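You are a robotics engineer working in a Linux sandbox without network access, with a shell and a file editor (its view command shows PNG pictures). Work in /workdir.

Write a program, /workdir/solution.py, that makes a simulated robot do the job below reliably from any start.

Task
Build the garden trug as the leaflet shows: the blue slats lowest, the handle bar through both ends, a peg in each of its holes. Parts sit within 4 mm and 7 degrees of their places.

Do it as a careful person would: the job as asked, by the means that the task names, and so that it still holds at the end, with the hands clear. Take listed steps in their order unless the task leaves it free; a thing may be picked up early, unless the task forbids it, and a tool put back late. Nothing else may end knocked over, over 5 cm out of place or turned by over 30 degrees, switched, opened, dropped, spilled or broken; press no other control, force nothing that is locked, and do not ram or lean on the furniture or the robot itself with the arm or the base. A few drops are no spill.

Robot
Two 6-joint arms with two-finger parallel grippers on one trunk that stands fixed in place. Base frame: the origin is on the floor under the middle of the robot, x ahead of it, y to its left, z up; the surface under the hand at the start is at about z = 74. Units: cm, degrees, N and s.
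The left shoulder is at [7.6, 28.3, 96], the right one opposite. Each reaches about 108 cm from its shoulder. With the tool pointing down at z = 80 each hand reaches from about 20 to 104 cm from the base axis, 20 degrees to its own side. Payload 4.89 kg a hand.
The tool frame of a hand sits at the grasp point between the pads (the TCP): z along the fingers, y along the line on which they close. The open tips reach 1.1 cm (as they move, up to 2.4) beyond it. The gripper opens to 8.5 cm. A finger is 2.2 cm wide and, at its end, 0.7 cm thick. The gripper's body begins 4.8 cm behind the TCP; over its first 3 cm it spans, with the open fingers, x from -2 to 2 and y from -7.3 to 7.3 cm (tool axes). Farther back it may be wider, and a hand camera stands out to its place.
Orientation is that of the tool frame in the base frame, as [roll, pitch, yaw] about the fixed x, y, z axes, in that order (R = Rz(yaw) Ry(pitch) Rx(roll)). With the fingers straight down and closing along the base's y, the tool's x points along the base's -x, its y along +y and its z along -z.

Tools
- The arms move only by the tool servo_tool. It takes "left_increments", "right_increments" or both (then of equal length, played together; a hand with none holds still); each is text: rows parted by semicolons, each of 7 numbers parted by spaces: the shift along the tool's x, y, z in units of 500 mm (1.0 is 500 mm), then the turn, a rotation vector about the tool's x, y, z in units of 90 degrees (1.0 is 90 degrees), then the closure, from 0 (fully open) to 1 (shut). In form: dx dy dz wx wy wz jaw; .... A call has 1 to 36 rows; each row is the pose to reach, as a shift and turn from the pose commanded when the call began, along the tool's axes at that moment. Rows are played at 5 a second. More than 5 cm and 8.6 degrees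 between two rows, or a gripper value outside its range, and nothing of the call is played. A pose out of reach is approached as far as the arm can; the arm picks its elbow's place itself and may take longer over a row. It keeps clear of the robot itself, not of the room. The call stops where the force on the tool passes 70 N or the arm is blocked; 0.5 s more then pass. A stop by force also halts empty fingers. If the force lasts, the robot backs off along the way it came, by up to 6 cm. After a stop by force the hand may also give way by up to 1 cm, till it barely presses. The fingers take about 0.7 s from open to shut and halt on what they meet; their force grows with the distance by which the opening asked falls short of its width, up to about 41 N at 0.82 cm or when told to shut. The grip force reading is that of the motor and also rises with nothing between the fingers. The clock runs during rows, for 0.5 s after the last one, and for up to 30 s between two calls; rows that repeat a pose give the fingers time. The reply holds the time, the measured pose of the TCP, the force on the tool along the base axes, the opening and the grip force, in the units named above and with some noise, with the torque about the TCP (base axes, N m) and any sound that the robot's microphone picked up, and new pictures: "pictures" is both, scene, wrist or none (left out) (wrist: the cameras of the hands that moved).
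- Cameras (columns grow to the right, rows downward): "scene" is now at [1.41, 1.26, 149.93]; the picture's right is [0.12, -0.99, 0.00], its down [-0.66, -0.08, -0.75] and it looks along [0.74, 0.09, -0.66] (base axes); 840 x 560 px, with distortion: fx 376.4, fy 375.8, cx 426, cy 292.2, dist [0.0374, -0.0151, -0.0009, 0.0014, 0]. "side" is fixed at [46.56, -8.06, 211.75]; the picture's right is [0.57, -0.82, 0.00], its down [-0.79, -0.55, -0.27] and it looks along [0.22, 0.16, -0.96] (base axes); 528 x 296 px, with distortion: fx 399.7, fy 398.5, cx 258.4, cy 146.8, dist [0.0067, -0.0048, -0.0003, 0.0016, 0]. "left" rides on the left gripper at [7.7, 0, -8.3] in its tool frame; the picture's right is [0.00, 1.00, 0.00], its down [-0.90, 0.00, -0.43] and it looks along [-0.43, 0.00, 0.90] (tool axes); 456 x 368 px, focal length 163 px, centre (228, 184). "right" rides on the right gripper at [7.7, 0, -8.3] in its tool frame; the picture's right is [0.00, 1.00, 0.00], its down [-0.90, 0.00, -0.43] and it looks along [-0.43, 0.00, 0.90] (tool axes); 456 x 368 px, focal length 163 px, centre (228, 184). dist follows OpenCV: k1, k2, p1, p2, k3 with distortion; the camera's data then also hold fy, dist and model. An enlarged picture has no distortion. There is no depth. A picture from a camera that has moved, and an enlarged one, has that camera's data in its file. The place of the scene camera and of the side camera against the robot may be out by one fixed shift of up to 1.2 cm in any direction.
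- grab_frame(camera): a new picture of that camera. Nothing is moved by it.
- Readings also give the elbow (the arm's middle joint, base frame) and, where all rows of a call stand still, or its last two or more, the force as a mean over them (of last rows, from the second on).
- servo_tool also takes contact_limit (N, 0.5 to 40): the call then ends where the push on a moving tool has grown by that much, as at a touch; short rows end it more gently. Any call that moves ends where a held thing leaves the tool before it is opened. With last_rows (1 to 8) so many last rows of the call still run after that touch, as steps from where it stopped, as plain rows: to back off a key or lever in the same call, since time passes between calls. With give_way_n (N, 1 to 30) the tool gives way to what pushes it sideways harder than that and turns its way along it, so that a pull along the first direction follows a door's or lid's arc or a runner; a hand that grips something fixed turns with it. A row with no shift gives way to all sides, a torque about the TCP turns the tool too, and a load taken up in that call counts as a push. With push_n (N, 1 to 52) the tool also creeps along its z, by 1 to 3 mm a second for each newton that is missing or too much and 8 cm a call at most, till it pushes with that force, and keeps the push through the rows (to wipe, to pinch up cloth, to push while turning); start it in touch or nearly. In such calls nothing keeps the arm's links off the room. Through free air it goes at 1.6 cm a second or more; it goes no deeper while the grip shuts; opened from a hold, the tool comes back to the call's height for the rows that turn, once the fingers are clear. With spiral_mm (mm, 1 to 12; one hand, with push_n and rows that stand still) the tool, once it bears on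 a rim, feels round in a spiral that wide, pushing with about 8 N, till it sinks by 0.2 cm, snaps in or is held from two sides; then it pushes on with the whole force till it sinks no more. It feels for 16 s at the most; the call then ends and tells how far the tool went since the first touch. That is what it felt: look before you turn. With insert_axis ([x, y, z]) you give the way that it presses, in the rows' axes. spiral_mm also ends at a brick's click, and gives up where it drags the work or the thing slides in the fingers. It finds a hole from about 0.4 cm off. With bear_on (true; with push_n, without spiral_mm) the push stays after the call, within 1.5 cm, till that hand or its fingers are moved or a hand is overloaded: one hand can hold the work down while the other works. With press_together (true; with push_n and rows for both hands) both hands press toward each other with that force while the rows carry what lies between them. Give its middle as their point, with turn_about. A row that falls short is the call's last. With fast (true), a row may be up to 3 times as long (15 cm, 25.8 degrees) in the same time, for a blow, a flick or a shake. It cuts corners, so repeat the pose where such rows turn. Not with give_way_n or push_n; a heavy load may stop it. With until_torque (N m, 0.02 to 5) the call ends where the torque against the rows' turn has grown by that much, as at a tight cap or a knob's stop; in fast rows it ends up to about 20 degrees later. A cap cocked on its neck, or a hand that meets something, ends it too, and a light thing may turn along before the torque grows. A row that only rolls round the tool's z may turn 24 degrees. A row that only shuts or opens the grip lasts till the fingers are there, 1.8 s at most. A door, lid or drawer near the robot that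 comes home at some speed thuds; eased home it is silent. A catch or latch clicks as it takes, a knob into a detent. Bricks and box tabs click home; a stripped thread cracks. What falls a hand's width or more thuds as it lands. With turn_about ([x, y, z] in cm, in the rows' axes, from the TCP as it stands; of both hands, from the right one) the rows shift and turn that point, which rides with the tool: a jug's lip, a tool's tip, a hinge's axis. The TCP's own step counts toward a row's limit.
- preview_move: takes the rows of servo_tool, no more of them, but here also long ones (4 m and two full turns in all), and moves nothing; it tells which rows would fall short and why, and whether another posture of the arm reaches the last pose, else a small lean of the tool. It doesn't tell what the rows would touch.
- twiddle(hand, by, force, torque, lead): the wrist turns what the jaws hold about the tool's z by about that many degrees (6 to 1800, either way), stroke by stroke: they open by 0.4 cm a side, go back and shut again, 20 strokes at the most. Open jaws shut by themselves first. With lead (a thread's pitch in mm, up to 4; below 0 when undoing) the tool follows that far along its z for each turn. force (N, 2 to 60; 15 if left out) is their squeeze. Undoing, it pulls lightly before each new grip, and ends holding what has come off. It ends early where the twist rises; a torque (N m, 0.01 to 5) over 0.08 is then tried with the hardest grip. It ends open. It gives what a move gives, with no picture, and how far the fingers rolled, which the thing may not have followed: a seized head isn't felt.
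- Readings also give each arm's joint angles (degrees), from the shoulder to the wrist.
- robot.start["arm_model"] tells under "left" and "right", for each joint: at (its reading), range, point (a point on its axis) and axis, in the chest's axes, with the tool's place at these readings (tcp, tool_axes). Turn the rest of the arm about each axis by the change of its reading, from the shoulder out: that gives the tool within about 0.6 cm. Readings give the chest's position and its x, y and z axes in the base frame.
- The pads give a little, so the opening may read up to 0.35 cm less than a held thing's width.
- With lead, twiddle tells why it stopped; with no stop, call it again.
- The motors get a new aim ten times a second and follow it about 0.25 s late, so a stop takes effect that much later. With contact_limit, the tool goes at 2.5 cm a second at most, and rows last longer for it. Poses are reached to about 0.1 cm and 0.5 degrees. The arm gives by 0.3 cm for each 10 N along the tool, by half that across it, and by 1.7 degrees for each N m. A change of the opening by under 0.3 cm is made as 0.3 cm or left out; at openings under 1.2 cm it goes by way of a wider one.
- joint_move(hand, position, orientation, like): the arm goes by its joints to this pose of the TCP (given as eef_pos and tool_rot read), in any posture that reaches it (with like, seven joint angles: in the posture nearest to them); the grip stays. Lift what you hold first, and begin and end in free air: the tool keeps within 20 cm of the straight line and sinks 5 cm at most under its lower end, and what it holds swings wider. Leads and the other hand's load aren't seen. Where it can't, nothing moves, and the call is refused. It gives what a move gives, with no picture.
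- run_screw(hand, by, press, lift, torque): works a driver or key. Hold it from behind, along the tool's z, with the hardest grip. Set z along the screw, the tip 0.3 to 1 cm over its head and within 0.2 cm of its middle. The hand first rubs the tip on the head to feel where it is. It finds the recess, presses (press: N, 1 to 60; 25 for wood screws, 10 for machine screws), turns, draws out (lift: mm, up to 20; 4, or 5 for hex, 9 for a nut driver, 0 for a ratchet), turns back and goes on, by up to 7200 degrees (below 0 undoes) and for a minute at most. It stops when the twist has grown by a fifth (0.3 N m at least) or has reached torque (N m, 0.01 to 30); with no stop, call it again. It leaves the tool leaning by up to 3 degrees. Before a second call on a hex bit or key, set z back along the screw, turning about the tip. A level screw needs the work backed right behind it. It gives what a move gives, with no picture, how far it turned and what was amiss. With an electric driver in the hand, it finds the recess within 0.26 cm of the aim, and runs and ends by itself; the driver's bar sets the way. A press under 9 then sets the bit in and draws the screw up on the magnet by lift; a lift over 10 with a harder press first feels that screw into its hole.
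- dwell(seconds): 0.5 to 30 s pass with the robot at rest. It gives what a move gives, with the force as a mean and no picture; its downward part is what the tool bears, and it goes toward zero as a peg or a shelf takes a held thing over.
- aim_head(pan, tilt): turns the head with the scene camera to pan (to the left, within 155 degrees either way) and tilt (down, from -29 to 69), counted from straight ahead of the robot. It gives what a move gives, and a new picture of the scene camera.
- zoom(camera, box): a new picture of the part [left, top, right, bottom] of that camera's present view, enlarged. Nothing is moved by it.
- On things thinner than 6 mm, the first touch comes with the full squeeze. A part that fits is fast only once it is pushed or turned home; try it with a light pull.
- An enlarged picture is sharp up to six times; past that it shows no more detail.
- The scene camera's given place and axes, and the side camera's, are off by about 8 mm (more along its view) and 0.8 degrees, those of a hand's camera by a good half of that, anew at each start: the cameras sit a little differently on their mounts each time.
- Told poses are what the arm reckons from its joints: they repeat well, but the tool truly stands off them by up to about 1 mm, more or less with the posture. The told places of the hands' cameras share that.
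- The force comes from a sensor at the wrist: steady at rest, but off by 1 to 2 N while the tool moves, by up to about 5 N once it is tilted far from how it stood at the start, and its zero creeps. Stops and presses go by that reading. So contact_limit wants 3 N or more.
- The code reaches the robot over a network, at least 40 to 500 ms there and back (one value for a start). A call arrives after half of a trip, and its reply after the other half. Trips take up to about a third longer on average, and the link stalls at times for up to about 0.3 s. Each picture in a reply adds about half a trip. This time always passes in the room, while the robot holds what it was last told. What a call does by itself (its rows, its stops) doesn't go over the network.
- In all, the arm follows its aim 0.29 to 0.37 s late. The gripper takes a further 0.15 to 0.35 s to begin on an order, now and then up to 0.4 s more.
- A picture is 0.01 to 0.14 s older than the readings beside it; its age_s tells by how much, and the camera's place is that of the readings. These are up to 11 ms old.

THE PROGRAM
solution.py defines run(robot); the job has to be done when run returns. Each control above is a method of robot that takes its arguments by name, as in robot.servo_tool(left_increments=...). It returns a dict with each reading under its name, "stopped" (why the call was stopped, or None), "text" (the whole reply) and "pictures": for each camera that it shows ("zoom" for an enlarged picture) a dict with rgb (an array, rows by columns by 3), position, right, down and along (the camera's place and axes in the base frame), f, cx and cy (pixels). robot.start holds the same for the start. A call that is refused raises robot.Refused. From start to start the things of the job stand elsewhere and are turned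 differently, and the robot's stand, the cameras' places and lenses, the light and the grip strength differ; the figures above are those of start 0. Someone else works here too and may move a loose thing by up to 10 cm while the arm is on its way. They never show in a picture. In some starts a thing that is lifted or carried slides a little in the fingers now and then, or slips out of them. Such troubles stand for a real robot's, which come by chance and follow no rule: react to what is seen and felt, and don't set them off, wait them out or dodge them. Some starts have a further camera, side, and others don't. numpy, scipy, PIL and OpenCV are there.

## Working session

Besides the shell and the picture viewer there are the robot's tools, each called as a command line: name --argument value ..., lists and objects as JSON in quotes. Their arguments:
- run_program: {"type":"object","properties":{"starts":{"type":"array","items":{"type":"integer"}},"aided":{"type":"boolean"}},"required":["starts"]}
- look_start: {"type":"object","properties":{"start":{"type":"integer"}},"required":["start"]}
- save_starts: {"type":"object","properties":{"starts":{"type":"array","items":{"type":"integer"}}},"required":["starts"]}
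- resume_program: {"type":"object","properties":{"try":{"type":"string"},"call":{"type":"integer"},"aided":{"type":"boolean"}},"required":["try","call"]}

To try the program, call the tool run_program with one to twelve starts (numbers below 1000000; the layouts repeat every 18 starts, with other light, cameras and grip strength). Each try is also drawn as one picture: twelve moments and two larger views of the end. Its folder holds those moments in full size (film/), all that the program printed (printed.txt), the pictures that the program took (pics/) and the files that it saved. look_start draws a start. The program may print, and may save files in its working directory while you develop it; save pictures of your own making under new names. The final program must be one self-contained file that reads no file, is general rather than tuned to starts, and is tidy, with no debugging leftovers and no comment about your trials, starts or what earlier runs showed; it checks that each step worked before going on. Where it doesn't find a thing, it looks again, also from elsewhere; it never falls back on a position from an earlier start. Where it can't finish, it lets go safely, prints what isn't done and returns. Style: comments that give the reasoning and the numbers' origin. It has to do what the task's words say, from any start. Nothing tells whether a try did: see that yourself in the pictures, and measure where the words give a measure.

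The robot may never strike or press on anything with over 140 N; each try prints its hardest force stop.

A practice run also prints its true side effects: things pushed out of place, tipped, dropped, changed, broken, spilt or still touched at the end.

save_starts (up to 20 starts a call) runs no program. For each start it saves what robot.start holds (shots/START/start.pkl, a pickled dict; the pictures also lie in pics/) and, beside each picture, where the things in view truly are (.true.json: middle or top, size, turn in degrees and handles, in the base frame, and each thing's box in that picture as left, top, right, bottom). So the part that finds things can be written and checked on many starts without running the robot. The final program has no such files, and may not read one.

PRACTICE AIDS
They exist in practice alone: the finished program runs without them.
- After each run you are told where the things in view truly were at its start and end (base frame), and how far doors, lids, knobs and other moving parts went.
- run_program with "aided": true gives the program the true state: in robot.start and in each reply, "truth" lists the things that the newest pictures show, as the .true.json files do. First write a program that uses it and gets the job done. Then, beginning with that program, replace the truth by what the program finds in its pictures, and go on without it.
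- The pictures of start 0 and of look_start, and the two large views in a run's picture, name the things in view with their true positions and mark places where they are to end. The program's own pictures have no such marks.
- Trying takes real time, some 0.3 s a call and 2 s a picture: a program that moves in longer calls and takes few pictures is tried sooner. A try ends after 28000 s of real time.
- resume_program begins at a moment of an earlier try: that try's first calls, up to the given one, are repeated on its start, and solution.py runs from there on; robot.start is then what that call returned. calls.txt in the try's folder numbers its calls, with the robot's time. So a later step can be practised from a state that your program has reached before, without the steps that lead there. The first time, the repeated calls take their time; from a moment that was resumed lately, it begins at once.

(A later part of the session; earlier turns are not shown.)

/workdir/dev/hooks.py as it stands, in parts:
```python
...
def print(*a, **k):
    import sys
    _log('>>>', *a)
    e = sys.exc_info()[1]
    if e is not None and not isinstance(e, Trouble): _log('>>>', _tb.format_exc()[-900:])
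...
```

run_program --starts '[100,101,102,103,104,105,106,107,108,109,110,111]'

```text
start 100: the program ran to its end; ended at 784 s after 313 calls; force stops 0; side effects: none; picture: runs/023_start100/film.png
truly, at the start (base frame, cm): trug frame middle [82.0, 9.3, 83.0], turned 96.0 degrees; side slat middle [79.6, 37.5, 76.5], turned -90.0 degrees; side slat middle [79.6, -17.5, 76.5], turned -90.0 degrees; side slat middle [84.4, 37.5, 76.5], turned -90.0 degrees; side slat middle [84.4, -17.5, 76.5], turned -90.0 degrees; handle bar middle [62.1, 5.8, 75.0], turned -61.0 degrees; locking peg middle [64.2, -15.2, 76.5], turned 6.0 degrees; locking peg middle [93.7, -17.1, 76.5], turned -36.0 degrees
truly, at the end (base frame, cm): trug frame middle [82.0, 9.3, 83.0], turned 96.0 degrees; side slat middle [86.6, 9.8, 77.1], turned -84.0 degrees; side slat middle [77.4, 8.7, 77.1], turned 96.0 degrees; side slat middle [86.7, 9.7, 80.9], turned 96.0 degrees; side slat middle [77.4, 8.7, 80.9], turned -84.0 degrees; handle bar middle [82.1, 9.3, 88.9], turned 96.0 degrees; locking peg middle [83.4, -3.7, 89.6], turned 81.0 degrees; locking peg middle [80.7, 22.2, 89.6], turned -100.0 degrees

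start 101: the program ran to its end; ended at 773 s after 330 calls; force stops 0; side effects: none; picture: runs/023_start101/film.png
truly, at the start (base frame, cm): trug frame middle [85.4, 22.2, 83.0], turned -90.0 degrees; side slat middle [84.6, 52.5, 76.5], turned -90.0 degrees; side slat middle [84.6, -2.5, 76.5], turned -90.0 degrees; side slat middle [89.4, 52.5, 76.5], turned -90.0 degrees; side slat middle [89.4, -2.5, 76.5], turned -90.0 degrees; handle bar middle [68.8, 10.4, 75.0], turned -86.0 degrees; locking peg middle [73.5, 17.4, 76.5], turned -34.0 degrees; locking peg middle [73.3, 13.6, 76.5], turned 168.0 degrees
truly, at the end (base frame, cm): trug frame middle [85.3, 22.2, 83.0], turned -89.0 degrees; side slat middle [90.0, 22.3, 77.1], turned -90.0 degrees; side slat middle [80.6, 22.1, 77.1], turned 90.0 degrees; side slat middle [90.0, 22.2, 80.9], turned 91.0 degrees; side slat middle [80.6, 22.1, 80.9], turned 91.0 degrees; handle bar middle [85.3, 22.2, 88.9], turned -90.0 degrees; locking peg middle [85.3, 35.2, 89.6], turned 74.0 degrees; locking peg middle [85.4, 9.2, 89.6], turned 125.0 degrees
Trouble: the blue slat slipped out of the left hand.
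Trouble: the blue slat slipped out of the left hand.

start 102: the program ran to its end; ended at 688 s after 275 calls; force stops 0; side effects: none; picture: runs/023_start102/film.png
truly, at the start (base frame, cm): trug frame middle [74.0, 20.0, 83.0], turned -90.0 degrees; side slat middle [74.6, 47.5, 76.5], turned -90.0 degrees; side slat middle [74.6, -7.5, 76.5], turned -90.0 degrees; side slat middle [79.4, 47.5, 76.5], turned -90.0 degrees; side slat middle [79.4, -7.5, 76.5], turned -90.0 degrees; handle bar middle [64.0, 20.6, 75.0], turned 86.0 degrees; locking peg middle [55.4, 12.1, 76.5], turned 72.0 degrees; locking peg middle [82.6, 12.1, 76.5], turned 145.0 degrees
truly, at the end (base frame, cm): trug frame middle [74.0, 20.0, 83.0], turned -90.0 degrees; side slat middle [78.7, 19.9, 77.1], turned 90.0 degrees; side slat middle [69.3, 20.0, 77.1], turned -90.0 degrees; side slat middle [78.6, 20.0, 80.9], turned 90.0 degrees; side slat middle [69.3, 19.9, 80.9], turned -90.0 degrees; handle bar middle [74.0, 19.9, 88.9], turned -90.0 degrees; locking peg middle [74.1, 6.9, 89.6], turned -4.0 degrees; locking peg middle [74.0, 32.9, 89.6], turned -158.0 degrees

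start 103: the program ran to its end; ended at 837 s after 366 calls; force stops 0; side effects: none; picture: runs/023_start103/film.png
truly, at the start (base frame, cm): trug frame middle [83.3, 21.3, 83.0], turned -92.0 degrees; side slat middle [84.6, 47.5, 76.5], turned -90.0 degrees; side slat middle [84.6, -7.5, 76.5], turned -90.0 degrees; side slat middle [89.4, 47.5, 76.5], turned -90.0 degrees; side slat middle [89.4, -7.5, 76.5], turned -90.0 degrees; handle bar middle [72.6, 25.5, 75.0], turned -89.0 degrees; locking peg middle [95.1, 20.5, 76.5], turned 56.0 degrees; locking peg middle [99.3, -11.9, 76.5], turned -94.0 degrees
truly, at the end (base frame, cm): trug frame middle [83.2, 21.2, 83.0], turned -92.0 degrees; side slat middle [87.9, 21.0, 77.1], turned 88.0 degrees; side slat middle [78.5, 21.4, 77.1], turned 88.0 degrees; side slat middle [88.0, 21.2, 80.9], turned 88.0 degrees; side slat middle [78.5, 21.4, 80.9], turned -92.0 degrees; handle bar middle [83.3, 21.3, 88.9], turned 88.0 degrees; locking peg middle [83.7, 34.2, 89.6], turned -23.0 degrees; locking peg middle [82.9, 8.3, 89.6], turned -18.0 degrees
Trouble: the plain slat slipped out of the right hand.
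Trouble: the bar is not where it was.
Trouble: the bar slipped out of the left hand.

start 104: the program ran to its end; ended at 680 s after 307 calls; force stops 0; side effects: none; picture: runs/023_start104/film.png
truly, at the start (base frame, cm): trug frame middle [86.4, 22.0, 83.0], turned -101.0 degrees; side slat middle [84.6, 47.5, 76.5], turned -90.0 degrees; side slat middle [84.6, -7.5, 76.5], turned -90.0 degrees; side slat middle [89.4, 47.5, 76.5], turned -90.0 degrees; side slat middle [89.4, -7.5, 76.5], turned -90.0 degrees; handle bar middle [67.4, 30.5, 75.0], turned 98.0 degrees; locking peg middle [74.3, 21.7, 76.5], turned 32.0 degrees; locking peg middle [75.4, 3.8, 76.5], turned -93.0 degrees
truly, at the end (base frame, cm): trug frame middle [86.5, 22.0, 83.0], turned -101.0 degrees; side slat middle [91.1, 21.2, 77.1], turned -101.0 degrees; side slat middle [81.8, 22.9, 77.1], turned -101.0 degrees; side slat middle [91.1, 21.0, 80.9], turned -101.0 degrees; side slat middle [81.9, 22.9, 80.9], turned 79.0 degrees; handle bar middle [86.4, 22.0, 88.9], turned 79.0 degrees; locking peg middle [88.8, 34.7, 89.6], turned 113.0 degrees; locking peg middle [84.0, 9.2, 89.6], turned -177.0 degrees

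start 105: the program ran to its end; ended at 787 s after 332 calls; force stops 0; side effects: none; picture: runs/023_start105/film.png
truly, at the start (base frame, cm): trug frame middle [79.5, 10.9, 83.0], turned -90.0 degrees; side slat middle [84.6, 37.5, 76.5], turned -90.0 degrees; side slat middle [84.6, -17.5, 76.5], turned -90.0 degrees; side slat middle [89.4, 37.5, 76.5], turned -90.0 degrees; side slat middle [89.4, -17.5, 76.5], turned -90.0 degrees; handle bar middle [71.0, 10.0, 75.0], turned -90.0 degrees; locking peg middle [64.0, -3.1, 76.5], turned 164.0 degrees; locking peg middle [93.5, 0.2, 76.5], turned 16.0 degrees
truly, at the end (base frame, cm): trug frame middle [79.5, 10.9, 83.0], turned -90.0 degrees; side slat middle [84.2, 10.9, 77.1], turned 90.0 degrees; side slat middle [74.8, 11.0, 77.1], turned 90.0 degrees; side slat middle [84.2, 11.0, 80.9], turned 90.0 degrees; side slat middle [74.8, 10.9, 80.9], turned -90.0 degrees; handle bar middle [79.4, 10.9, 88.9], turned 90.0 degrees; locking peg middle [79.4, -2.1, 89.6], turned -134.0 degrees; locking peg middle [79.5, 23.8, 89.6], turned 14.0 degrees
Trouble: the plain slat met something on its way in.
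Trouble: the peg slipped out of the left hand.

start 106: the program ran to its end; ended at 729 s after 285 calls; force stops 0; side effects: none; picture: runs/023_start106/film.png
truly, at the start (base frame, cm): trug frame middle [82.1, 15.6, 83.0], turned -76.0 degrees; side slat middle [79.6, 42.5, 76.5], turned -90.0 degrees; side slat middle [79.6, -12.5, 76.5], turned -90.0 degrees; side slat middle [84.4, 42.5, 76.5], turned -90.0 degrees; side slat middle [84.4, -12.5, 76.5], turned -90.0 degrees; handle bar middle [62.9, 22.9, 75.0], turned -86.0 degrees; locking peg middle [55.4, -8.7, 76.5], turned -165.0 degrees; locking peg middle [75.7, -24.2, 76.5], turned -14.0 degrees
truly, at the end (base frame, cm): trug frame middle [82.1, 15.6, 83.0], turned -76.0 degrees; side slat middle [86.7, 16.7, 77.1], turned 104.0 degrees; side slat middle [77.5, 14.5, 77.1], turned 103.0 degrees; side slat middle [86.7, 16.7, 80.9], turned 103.0 degrees; side slat middle [77.6, 14.5, 80.9], turned 104.0 degrees; handle bar middle [82.1, 15.6, 88.9], turned 104.0 degrees; locking peg middle [85.2, 3.1, 89.6], turned 89.0 degrees; locking peg middle [79.0, 28.2, 89.6], turned -61.0 degrees

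start 107: the program ran to its end; ended at 696 s after 311 calls; force stops 0; side effects: none; picture: runs/023_start107/film.png
truly, at the start (base frame, cm): trug frame middle [79.8, 9.3, 83.0], turned -89.0 degrees; side slat middle [79.6, 37.5, 76.5], turned -90.0 degrees; side slat middle [79.6, -17.5, 76.5], turned -90.0 degrees; side slat middle [84.4, 37.5, 76.5], turned -90.0 degrees; side slat middle [84.4, -17.5, 76.5], turned -90.0 degrees; handle bar middle [68.4, 9.0, 75.0], turned -90.0 degrees; locking peg middle [61.3, -18.6, 76.5], turned 44.0 degrees; locking peg middle [64.7, 0.8, 76.5], turned 78.0 degrees
truly, at the end (base frame, cm): trug frame middle [79.8, 9.3, 83.0], turned -89.0 degrees; side slat middle [84.5, 9.4, 77.1], turned 91.0 degrees; side slat middle [75.1, 9.3, 77.1], turned 91.0 degrees; side slat middle [84.5, 9.4, 80.9], turned 91.0 degrees; side slat middle [75.1, 9.3, 80.9], turned -89.0 degrees; handle bar middle [79.8, 9.3, 88.9], turned -89.0 degrees; locking peg middle [80.0, -3.7, 89.6], turned 119.0 degrees; locking peg middle [79.6, 22.2, 89.6], turned 18.0 degrees
Trouble: the bar is not where it was.

start 108: the program ran to its end; ended at 642 s after 278 calls; force stops 0; side effects: none; picture: runs/023_start108/film.png
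truly, at the start (base frame, cm): trug frame middle [80.7, 17.1, 83.0], turned -92.0 degrees; side slat middle [79.6, 47.5, 76.5], turned -90.0 degrees; side slat middle [79.6, -7.5, 76.5], turned -90.0 degrees; side slat middle [84.4, 47.5, 76.5], turned -90.0 degrees; side slat middle [84.4, -7.5, 76.5], turned -90.0 degrees; handle bar middle [70.3, 17.7, 75.0], turned -90.0 degrees; locking peg middle [87.6, -3.5, 76.5], turned -131.0 degrees; locking peg middle [90.6, 8.0, 76.5], turned 162.0 degrees
truly, at the end (base frame, cm): trug frame middle [80.7, 17.1, 83.0], turned -92.0 degrees; side slat middle [85.4, 16.9, 77.1], turned 88.0 degrees; side slat middle [76.0, 17.3, 77.1], turned 88.0 degrees; side slat middle [85.5, 17.0, 80.9], turned 88.0 degrees; side slat middle [76.0, 17.2, 80.9], turned 88.0 degrees; handle bar middle [80.7, 17.1, 88.9], turned 88.0 degrees; locking peg middle [81.1, 30.1, 89.6], turned 134.0 degrees; locking peg middle [80.3, 4.2, 89.6], turned -21.0 degrees

start 109: the program ran to its end; ended at 671 s after 316 calls; force stops 0; side effects: none; picture: runs/023_start109/film.png
truly, at the start (base frame, cm): trug frame middle [86.0, 20.8, 83.0], turned -112.0 degrees; side slat middle [84.6, 47.5, 76.5], turned -90.0 degrees; side slat middle [84.6, -7.5, 76.5], turned -90.0 degrees; side slat middle [89.4, 47.5, 76.5], turned -90.0 degrees; side slat middle [89.4, -7.5, 76.5], turned -90.0 degrees; handle bar middle [65.8, 19.7, 75.0], turned -74.0 degrees; locking peg middle [95.0, -5.8, 76.5], turned -10.0 degrees; locking peg middle [66.4, -10.7, 76.5], turned 166.0 degrees
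truly, at the end (base frame, cm): trug frame middle [85.9, 20.9, 83.0], turned -113.0 degrees; side slat middle [90.2, 19.1, 77.1], turned 67.0 degrees; side slat middle [81.5, 22.7, 77.1], turned -113.0 degrees; side slat middle [90.3, 19.1, 80.9], turned -113.0 degrees; side slat middle [81.5, 22.7, 80.9], turned 67.0 degrees; handle bar middle [85.8, 20.9, 88.9], turned -113.0 degrees; locking peg middle [80.8, 8.9, 89.6], turned 53.0 degrees; locking peg middle [90.8, 32.9, 89.6], turned -98.0 degrees

start 110: the program ran to its end; ended at 696 s after 312 calls; force stops 0; side effects: none; picture: runs/023_start110/film.png
truly, at the start (base frame, cm): trug frame middle [72.5, 21.5, 83.0], turned -92.0 degrees; side slat middle [69.6, 47.5, 76.5], turned -90.0 degrees; side slat middle [69.6, -7.5, 76.5], turned -90.0 degrees; side slat middle [74.4, 47.5, 76.5], turned -90.0 degrees; side slat middle [74.4, -7.5, 76.5], turned -90.0 degrees; handle bar middle [58.9, 19.3, 75.0], turned -102.0 degrees; locking peg middle [63.3, 41.6, 76.5], turned 113.0 degrees; locking peg middle [85.4, -4.6, 76.5], turned 110.0 degrees
truly, at the end (base frame, cm): trug frame middle [72.5, 21.5, 83.0], turned -92.0 degrees; side slat middle [77.2, 21.4, 77.1], turned 88.0 degrees; side slat middle [67.9, 21.7, 77.1], turned -92.0 degrees; side slat middle [77.2, 21.4, 80.9], turned 88.0 degrees; side slat middle [67.8, 21.7, 80.9], turned -92.0 degrees; handle bar middle [72.5, 21.5, 88.9], turned -92.0 degrees; locking peg middle [72.9, 34.5, 89.6], turned -169.0 degrees; locking peg middle [72.1, 8.6, 89.6], turned -174.0 degrees
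Trouble: the fingers shut to 0.0 cm on the bar.

start 111: the program ran to its end; ended at 707 s after 284 calls; force stops 0; side effects: none; picture: runs/023_start111/film.png
truly, at the start (base frame, cm): trug frame middle [81.8, 5.7, 83.0], turned -75.0 degrees; side slat middle [84.6, 32.5, 76.5], turned -90.0 degrees; side slat middle [84.6, -22.5, 76.5], turned -90.0 degrees; side slat middle [89.4, 32.5, 76.5], turned -90.0 degrees; side slat middle [89.4, -22.5, 76.5], turned -90.0 degrees; handle bar middle [65.2, 10.7, 75.0], turned 94.0 degrees; locking peg middle [77.6, -29.2, 76.5], turned 84.0 degrees; locking peg middle [61.1, -9.9, 76.5], turned 16.0 degrees
truly, at the end (base frame, cm): trug frame middle [81.8, 5.7, 83.0], turned -75.0 degrees; side slat middle [86.4, 6.8, 77.1], turned -75.0 degrees; side slat middle [77.2, 4.5, 77.1], turned -75.0 degrees; side slat middle [86.4, 6.8, 80.9], turned 105.0 degrees; side slat middle [77.3, 4.4, 80.9], turned -75.0 degrees; handle bar middle [81.7, 5.7, 88.9], turned -75.0 degrees; locking peg middle [78.4, 18.2, 89.6], turned 57.0 degrees; locking peg middle [85.0, -6.9, 89.6], turned -75.0 degrees
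```

```bash
cd /workdir; ls runs/023_start110 runs/023_start110/film | head -40; cat runs/023_start110/printed.txt; grep -n "" runs/023_start110/calls.txt | sed -n 150,215p | cut -c1-150
```

```text
runs/023_start110:
calls.txt
film
film.png
pics
printed.txt
solution.py

runs/023_start110/film:
00_0s.png
01_18s.png
02_49s.png
03_73s.png
04_112s.png
05_154s.png
06_211s.png
07_274s.png
08_347s.png
09_448s.png
10_578s.png
11_696s.png
Trouble: the fingers shut to 0.0 cm on the bar.
150:150 355.9 s servo_tool
151:151 358.9 s servo_tool
152:152 361.0 s servo_tool
153:153 363.6 s servo_tool
154:154 371.2 s servo_tool
155:155 371.4 s zoom
156:156 371.6 s zoom
157:157 371.9 s zoom
158:158 373.7 s servo_tool
159:159 375.2 s servo_tool
160:160 378.9 s servo_tool
161:161 379.0 s zoom
162:162 379.3 s zoom
163:163 379.5 s zoom
164:164 381.5 s servo_tool
165:165 384.9 s servo_tool
166:166 386.8 s servo_tool
167:167 389.3 s servo_tool
168:168 389.4 s zoom
169:169 389.7 s zoom
170:170 389.9 s zoom
171:171 396.2 s servo_tool
172:172 396.4 s zoom
173:173 396.7 s zoom
174:174 396.9 s zoom
175:175 402.9 s servo_tool
176:176 405.1 s servo_tool
177:177 410.9 s servo_tool
178:178 411.1 s zoom
179:179 411.5 s zoom
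180:180 411.8 s zoom
181:181 413.7 s servo_tool
182:182 416.8 s servo_tool
183:183 418.9 s servo_tool
184:184 421.1 s servo_tool
185:185 423.6 s servo_tool
186:186 427.7 s servo_tool
187:187 433.4 s servo_tool
188:188 433.6 s zoom
189:189 433.9 s zoom
190:190 434.1 s zoom
191:191 435.4 s zoom
192:192 439.9 s servo_tool
193:193 440.0 s zoom
194:194 447.6 s servo_tool
195:195 447.7 s zoom
196:196 452.5 s servo_tool
197:197 458.0 s servo_tool
198:198 458.2 s zoom
199:199 465.0 s servo_tool
200:200 465.1 s zoom
201:201 469.7 s servo_tool
202:202 489.9 s servo_tool
203:203 491.3 s servo_tool
204:204 497.3 s servo_tool
205:205 497.4 s zoom
206:206 497.9 s zoom
207:207 498.2 s zoom
208:208 500.4 s servo_tool
209:209 503.4 s servo_tool
210:210 505.5 s servo_tool
211:211 508.1 s servo_tool
212:212 515.1 s servo_tool
213:213 515.3 s zoom
214:214 515.5 s zoom
215:215 515.8 s zoom
```

View /workdir/runs/023_start110/film.png

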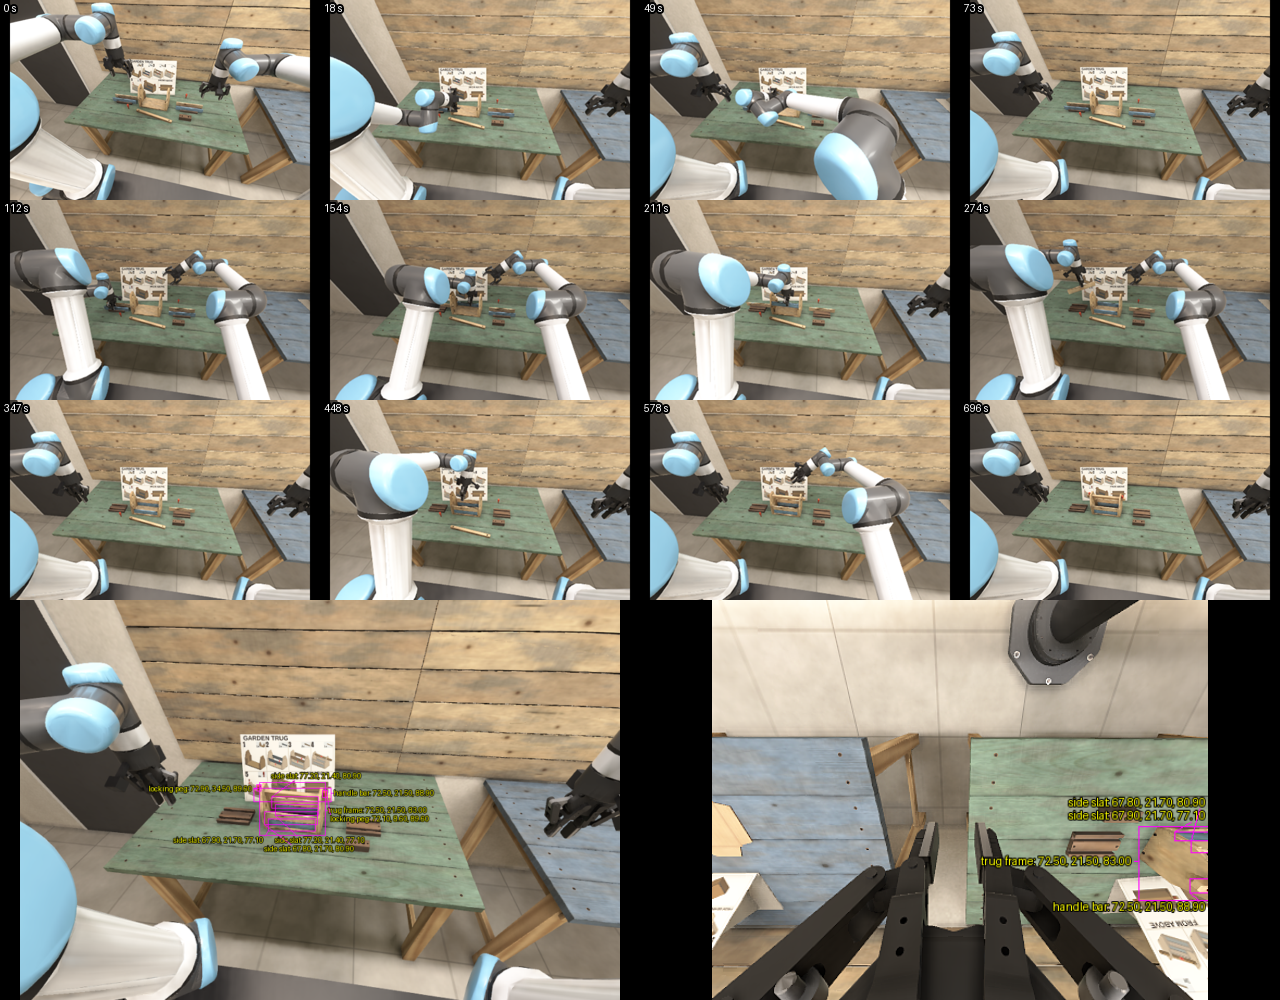

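```bash
cd /workdir; ls runs/023_start110/pics | grep png | sed -n 95,135p | tr '\n' ' '; sed -n 200,240p runs/023_start110/calls.txt | tr '\n' ';'
```

```text
211_zoom.png 212_zoom.png 213_zoom.png 222_zoom.png 223_zoom.png 224_zoom.png 225_zoom.png 227_zoom.png 230_zoom.png 233_zoom.png 235_zoom.png 241_zoom.png 242_zoom.png 243_zoom.png 249_zoom.png 250_zoom.png 251_zoom.png 255_zoom.png 256_zoom.png 257_zoom.png 261_zoom.png 262_zoom.png 263_zoom.png 267_zoom.png 268_zoom.png 269_zoom.png 272_zoom.png 273_zoom.png 274_zoom.png 277_zoom.png 278_zoom.png 279_zoom.png 284_zoom.png 285_zoom.png 286_zoom.png 292_zoom.png 293_zoom.png 294_zoom.png 298_zoom.png 299_zoom.png 300_zoom.png 200 465.1 s zoom;201 469.7 s servo_tool;202 489.9 s servo_tool;203 491.3 s servo_tool;204 497.3 s servo_tool;205 497.4 s zoom;206 497.9 s zoom;207 498.2 s zoom;208 500.4 s servo_tool;209 503.4 s servo_tool;210 505.5 s servo_tool;211 508.1 s servo_tool;212 515.1 s servo_tool;213 515.3 s zoom;214 515.5 s zoom;215 515.8 s zoom;216 519.4 s servo_tool;217 521.9 s servo_tool;218 522.1 s zoom;219 522.4 s zoom;220 522.6 s zoom;221 525.9 s servo_tool;222 534.0 s servo_tool;223 537.4 s servo_tool;224 537.6 s zoom;225 537.8 s zoom;226 538.1 s zoom;227 539.9 s servo_tool;228 543.5 s servo_tool;229 543.7 s zoom;230 543.9 s zoom;231 544.2 s zoom;232 546.4 s servo_tool;233 548.9 s servo_tool;234 549.0 s zoom;235 549.3 s zoom;236 549.6 s zoom;237 554.0 s servo_tool;238 558.8 s servo_tool;239 558.9 s zoom;240 559.2 s zoom;
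```

```bash
cd /workdir; sed -n 176,204p runs/023_start110/calls.txt | tr '\n' ';'; echo; ls runs/023_start110/pics | grep png | awk -F_ '$1>=175 && $1<=212' | tr '\n' ' '; python3 - <<'EOF'
from PIL import Image, ImageDraw
import glob,os
fs=[f for f in sorted(glob.glob('/workdir/runs/023_start110/pics/*_zoom.png')) if 176<=int(os.path.basename(f)[:3])<=205]
W=Image.new('RGB',(4*400,((len(fs)+3)//4)*300))
for k,f in enumerate(fs):
    im=Image.open(f).convert('RGB');im.thumbnail((400,300));ImageDraw.Draw(im).text((3,3),os.path.basename(f),fill=(255,255,0));W.paste(im,(k%4*400,k//4*300))
W.save('/workdir/tmp/m110.jpg',quality=85);print(W.size)
EOF
```

```text
176 405.1 s servo_tool;177 410.9 s servo_tool;178 411.1 s zoom;179 411.5 s zoom;180 411.8 s zoom;181 413.7 s servo_tool;182 416.8 s servo_tool;183 418.9 s servo_tool;184 421.1 s servo_tool;185 423.6 s servo_tool;186 427.7 s servo_tool;187 433.4 s servo_tool;188 433.6 s zoom;189 433.9 s zoom;190 434.1 s zoom;191 435.4 s zoom;192 439.9 s servo_tool;193 440.0 s zoom;194 447.6 s servo_tool;195 447.7 s zoom;196 452.5 s servo_tool;197 458.0 s servo_tool;198 458.2 s zoom;199 465.0 s servo_tool;200 465.1 s zoom;201 469.7 s servo_tool;202 489.9 s servo_tool;203 491.3 s servo_tool;204 497.3 s servo_tool;
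178_zoom.png 179_zoom.png 180_zoom.png 187_zoom.png 188_zoom.png 189_zoom.png 193_zoom.png 194_zoom.png 195_zoom.png 200_zoom.png 201_zoom.png 202_zoom.png 205_zoom.png 206_zoom.png 207_zoom.png 211_zoom.png 212_zoom.png (1600, 1200)
```

View /workdir/tmp/m110.jpg

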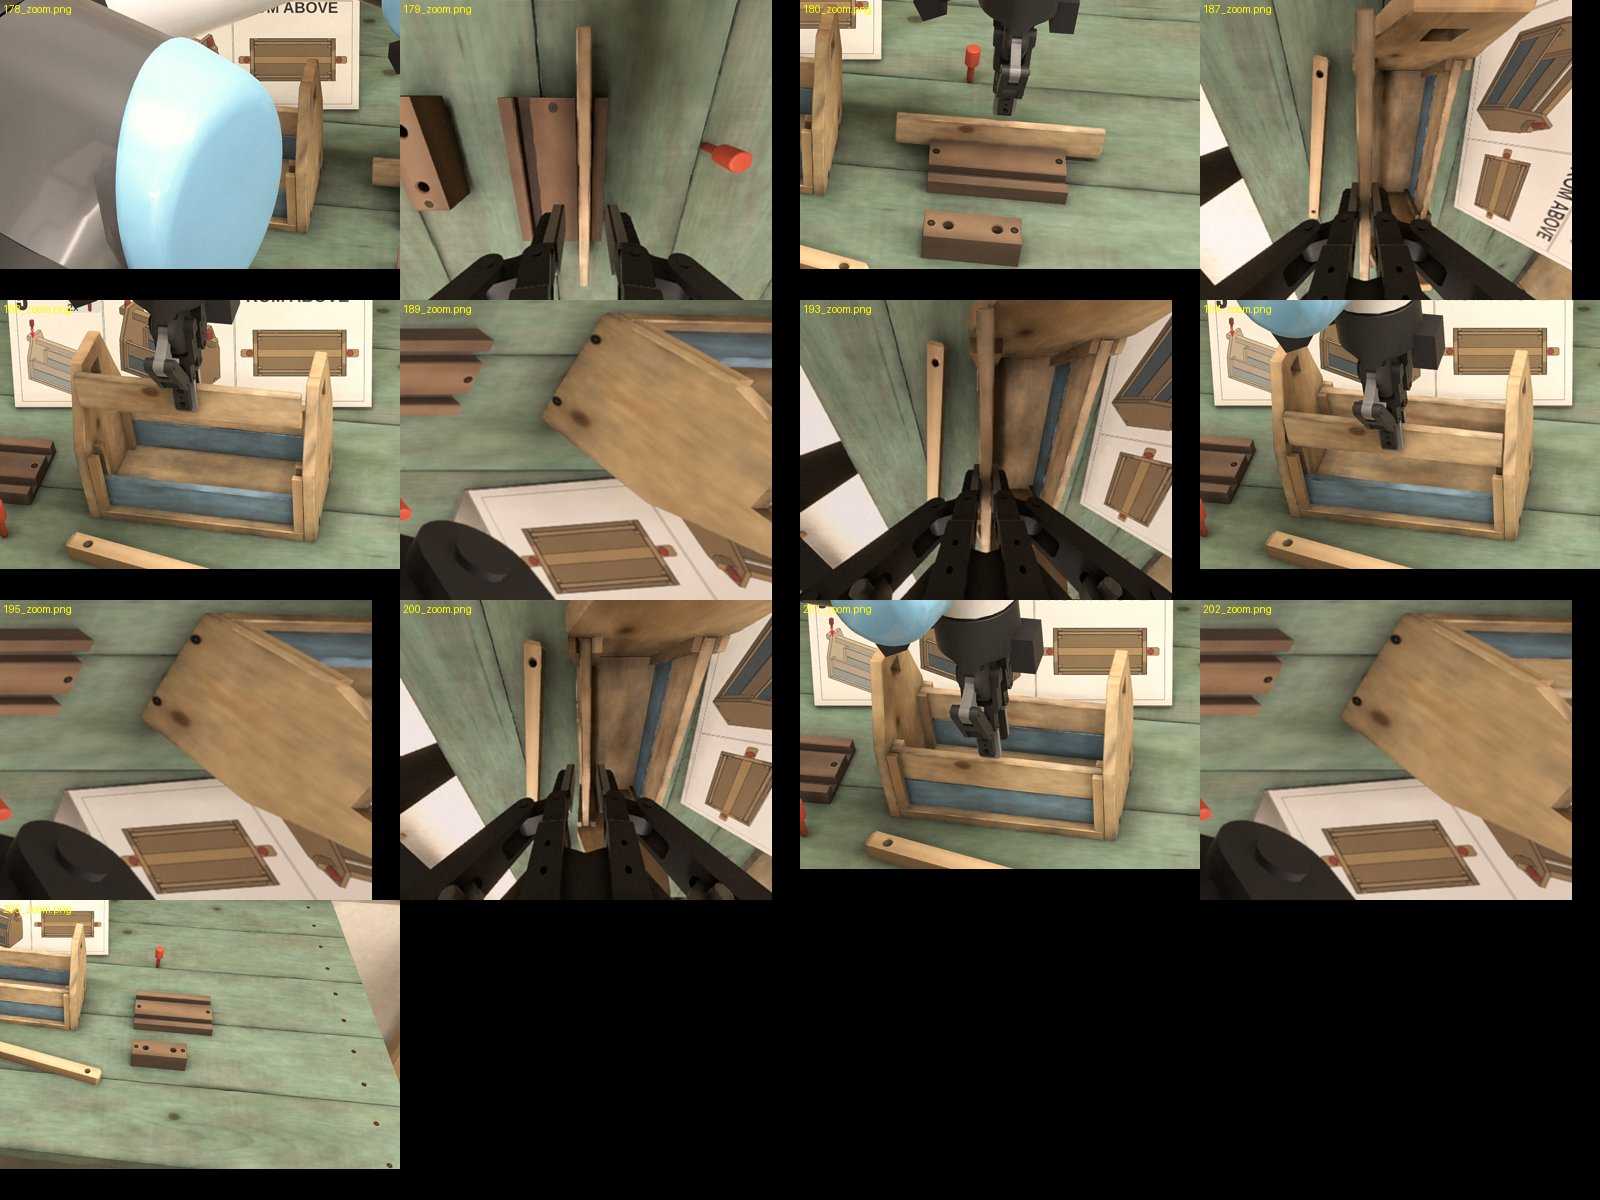

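```bash
cd /workdir; python3 - <<'EOF'
from PIL import Image, ImageDraw
import glob,os
fs=[f for f in sorted(glob.glob('/workdir/runs/023_start110/pics/*_zoom.png')) if 205<=int(os.path.basename(f)[:3])<=243]
W=Image.new('RGB',(4*400,((len(fs)+3)//4)*290))
for k,f in enumerate(fs):
    im=Image.open(f).convert('RGB');im.thumbnail((400,290));ImageDraw.Draw(im).text((3,3),os.path.basename(f),fill=(255,255,0));W.paste(im,(k%4*400,k//4*290))
W.save('/workdir/tmp/m110.jpg',quality=85);print(W.size)
EOF
```

```text
(1600, 1450)
```

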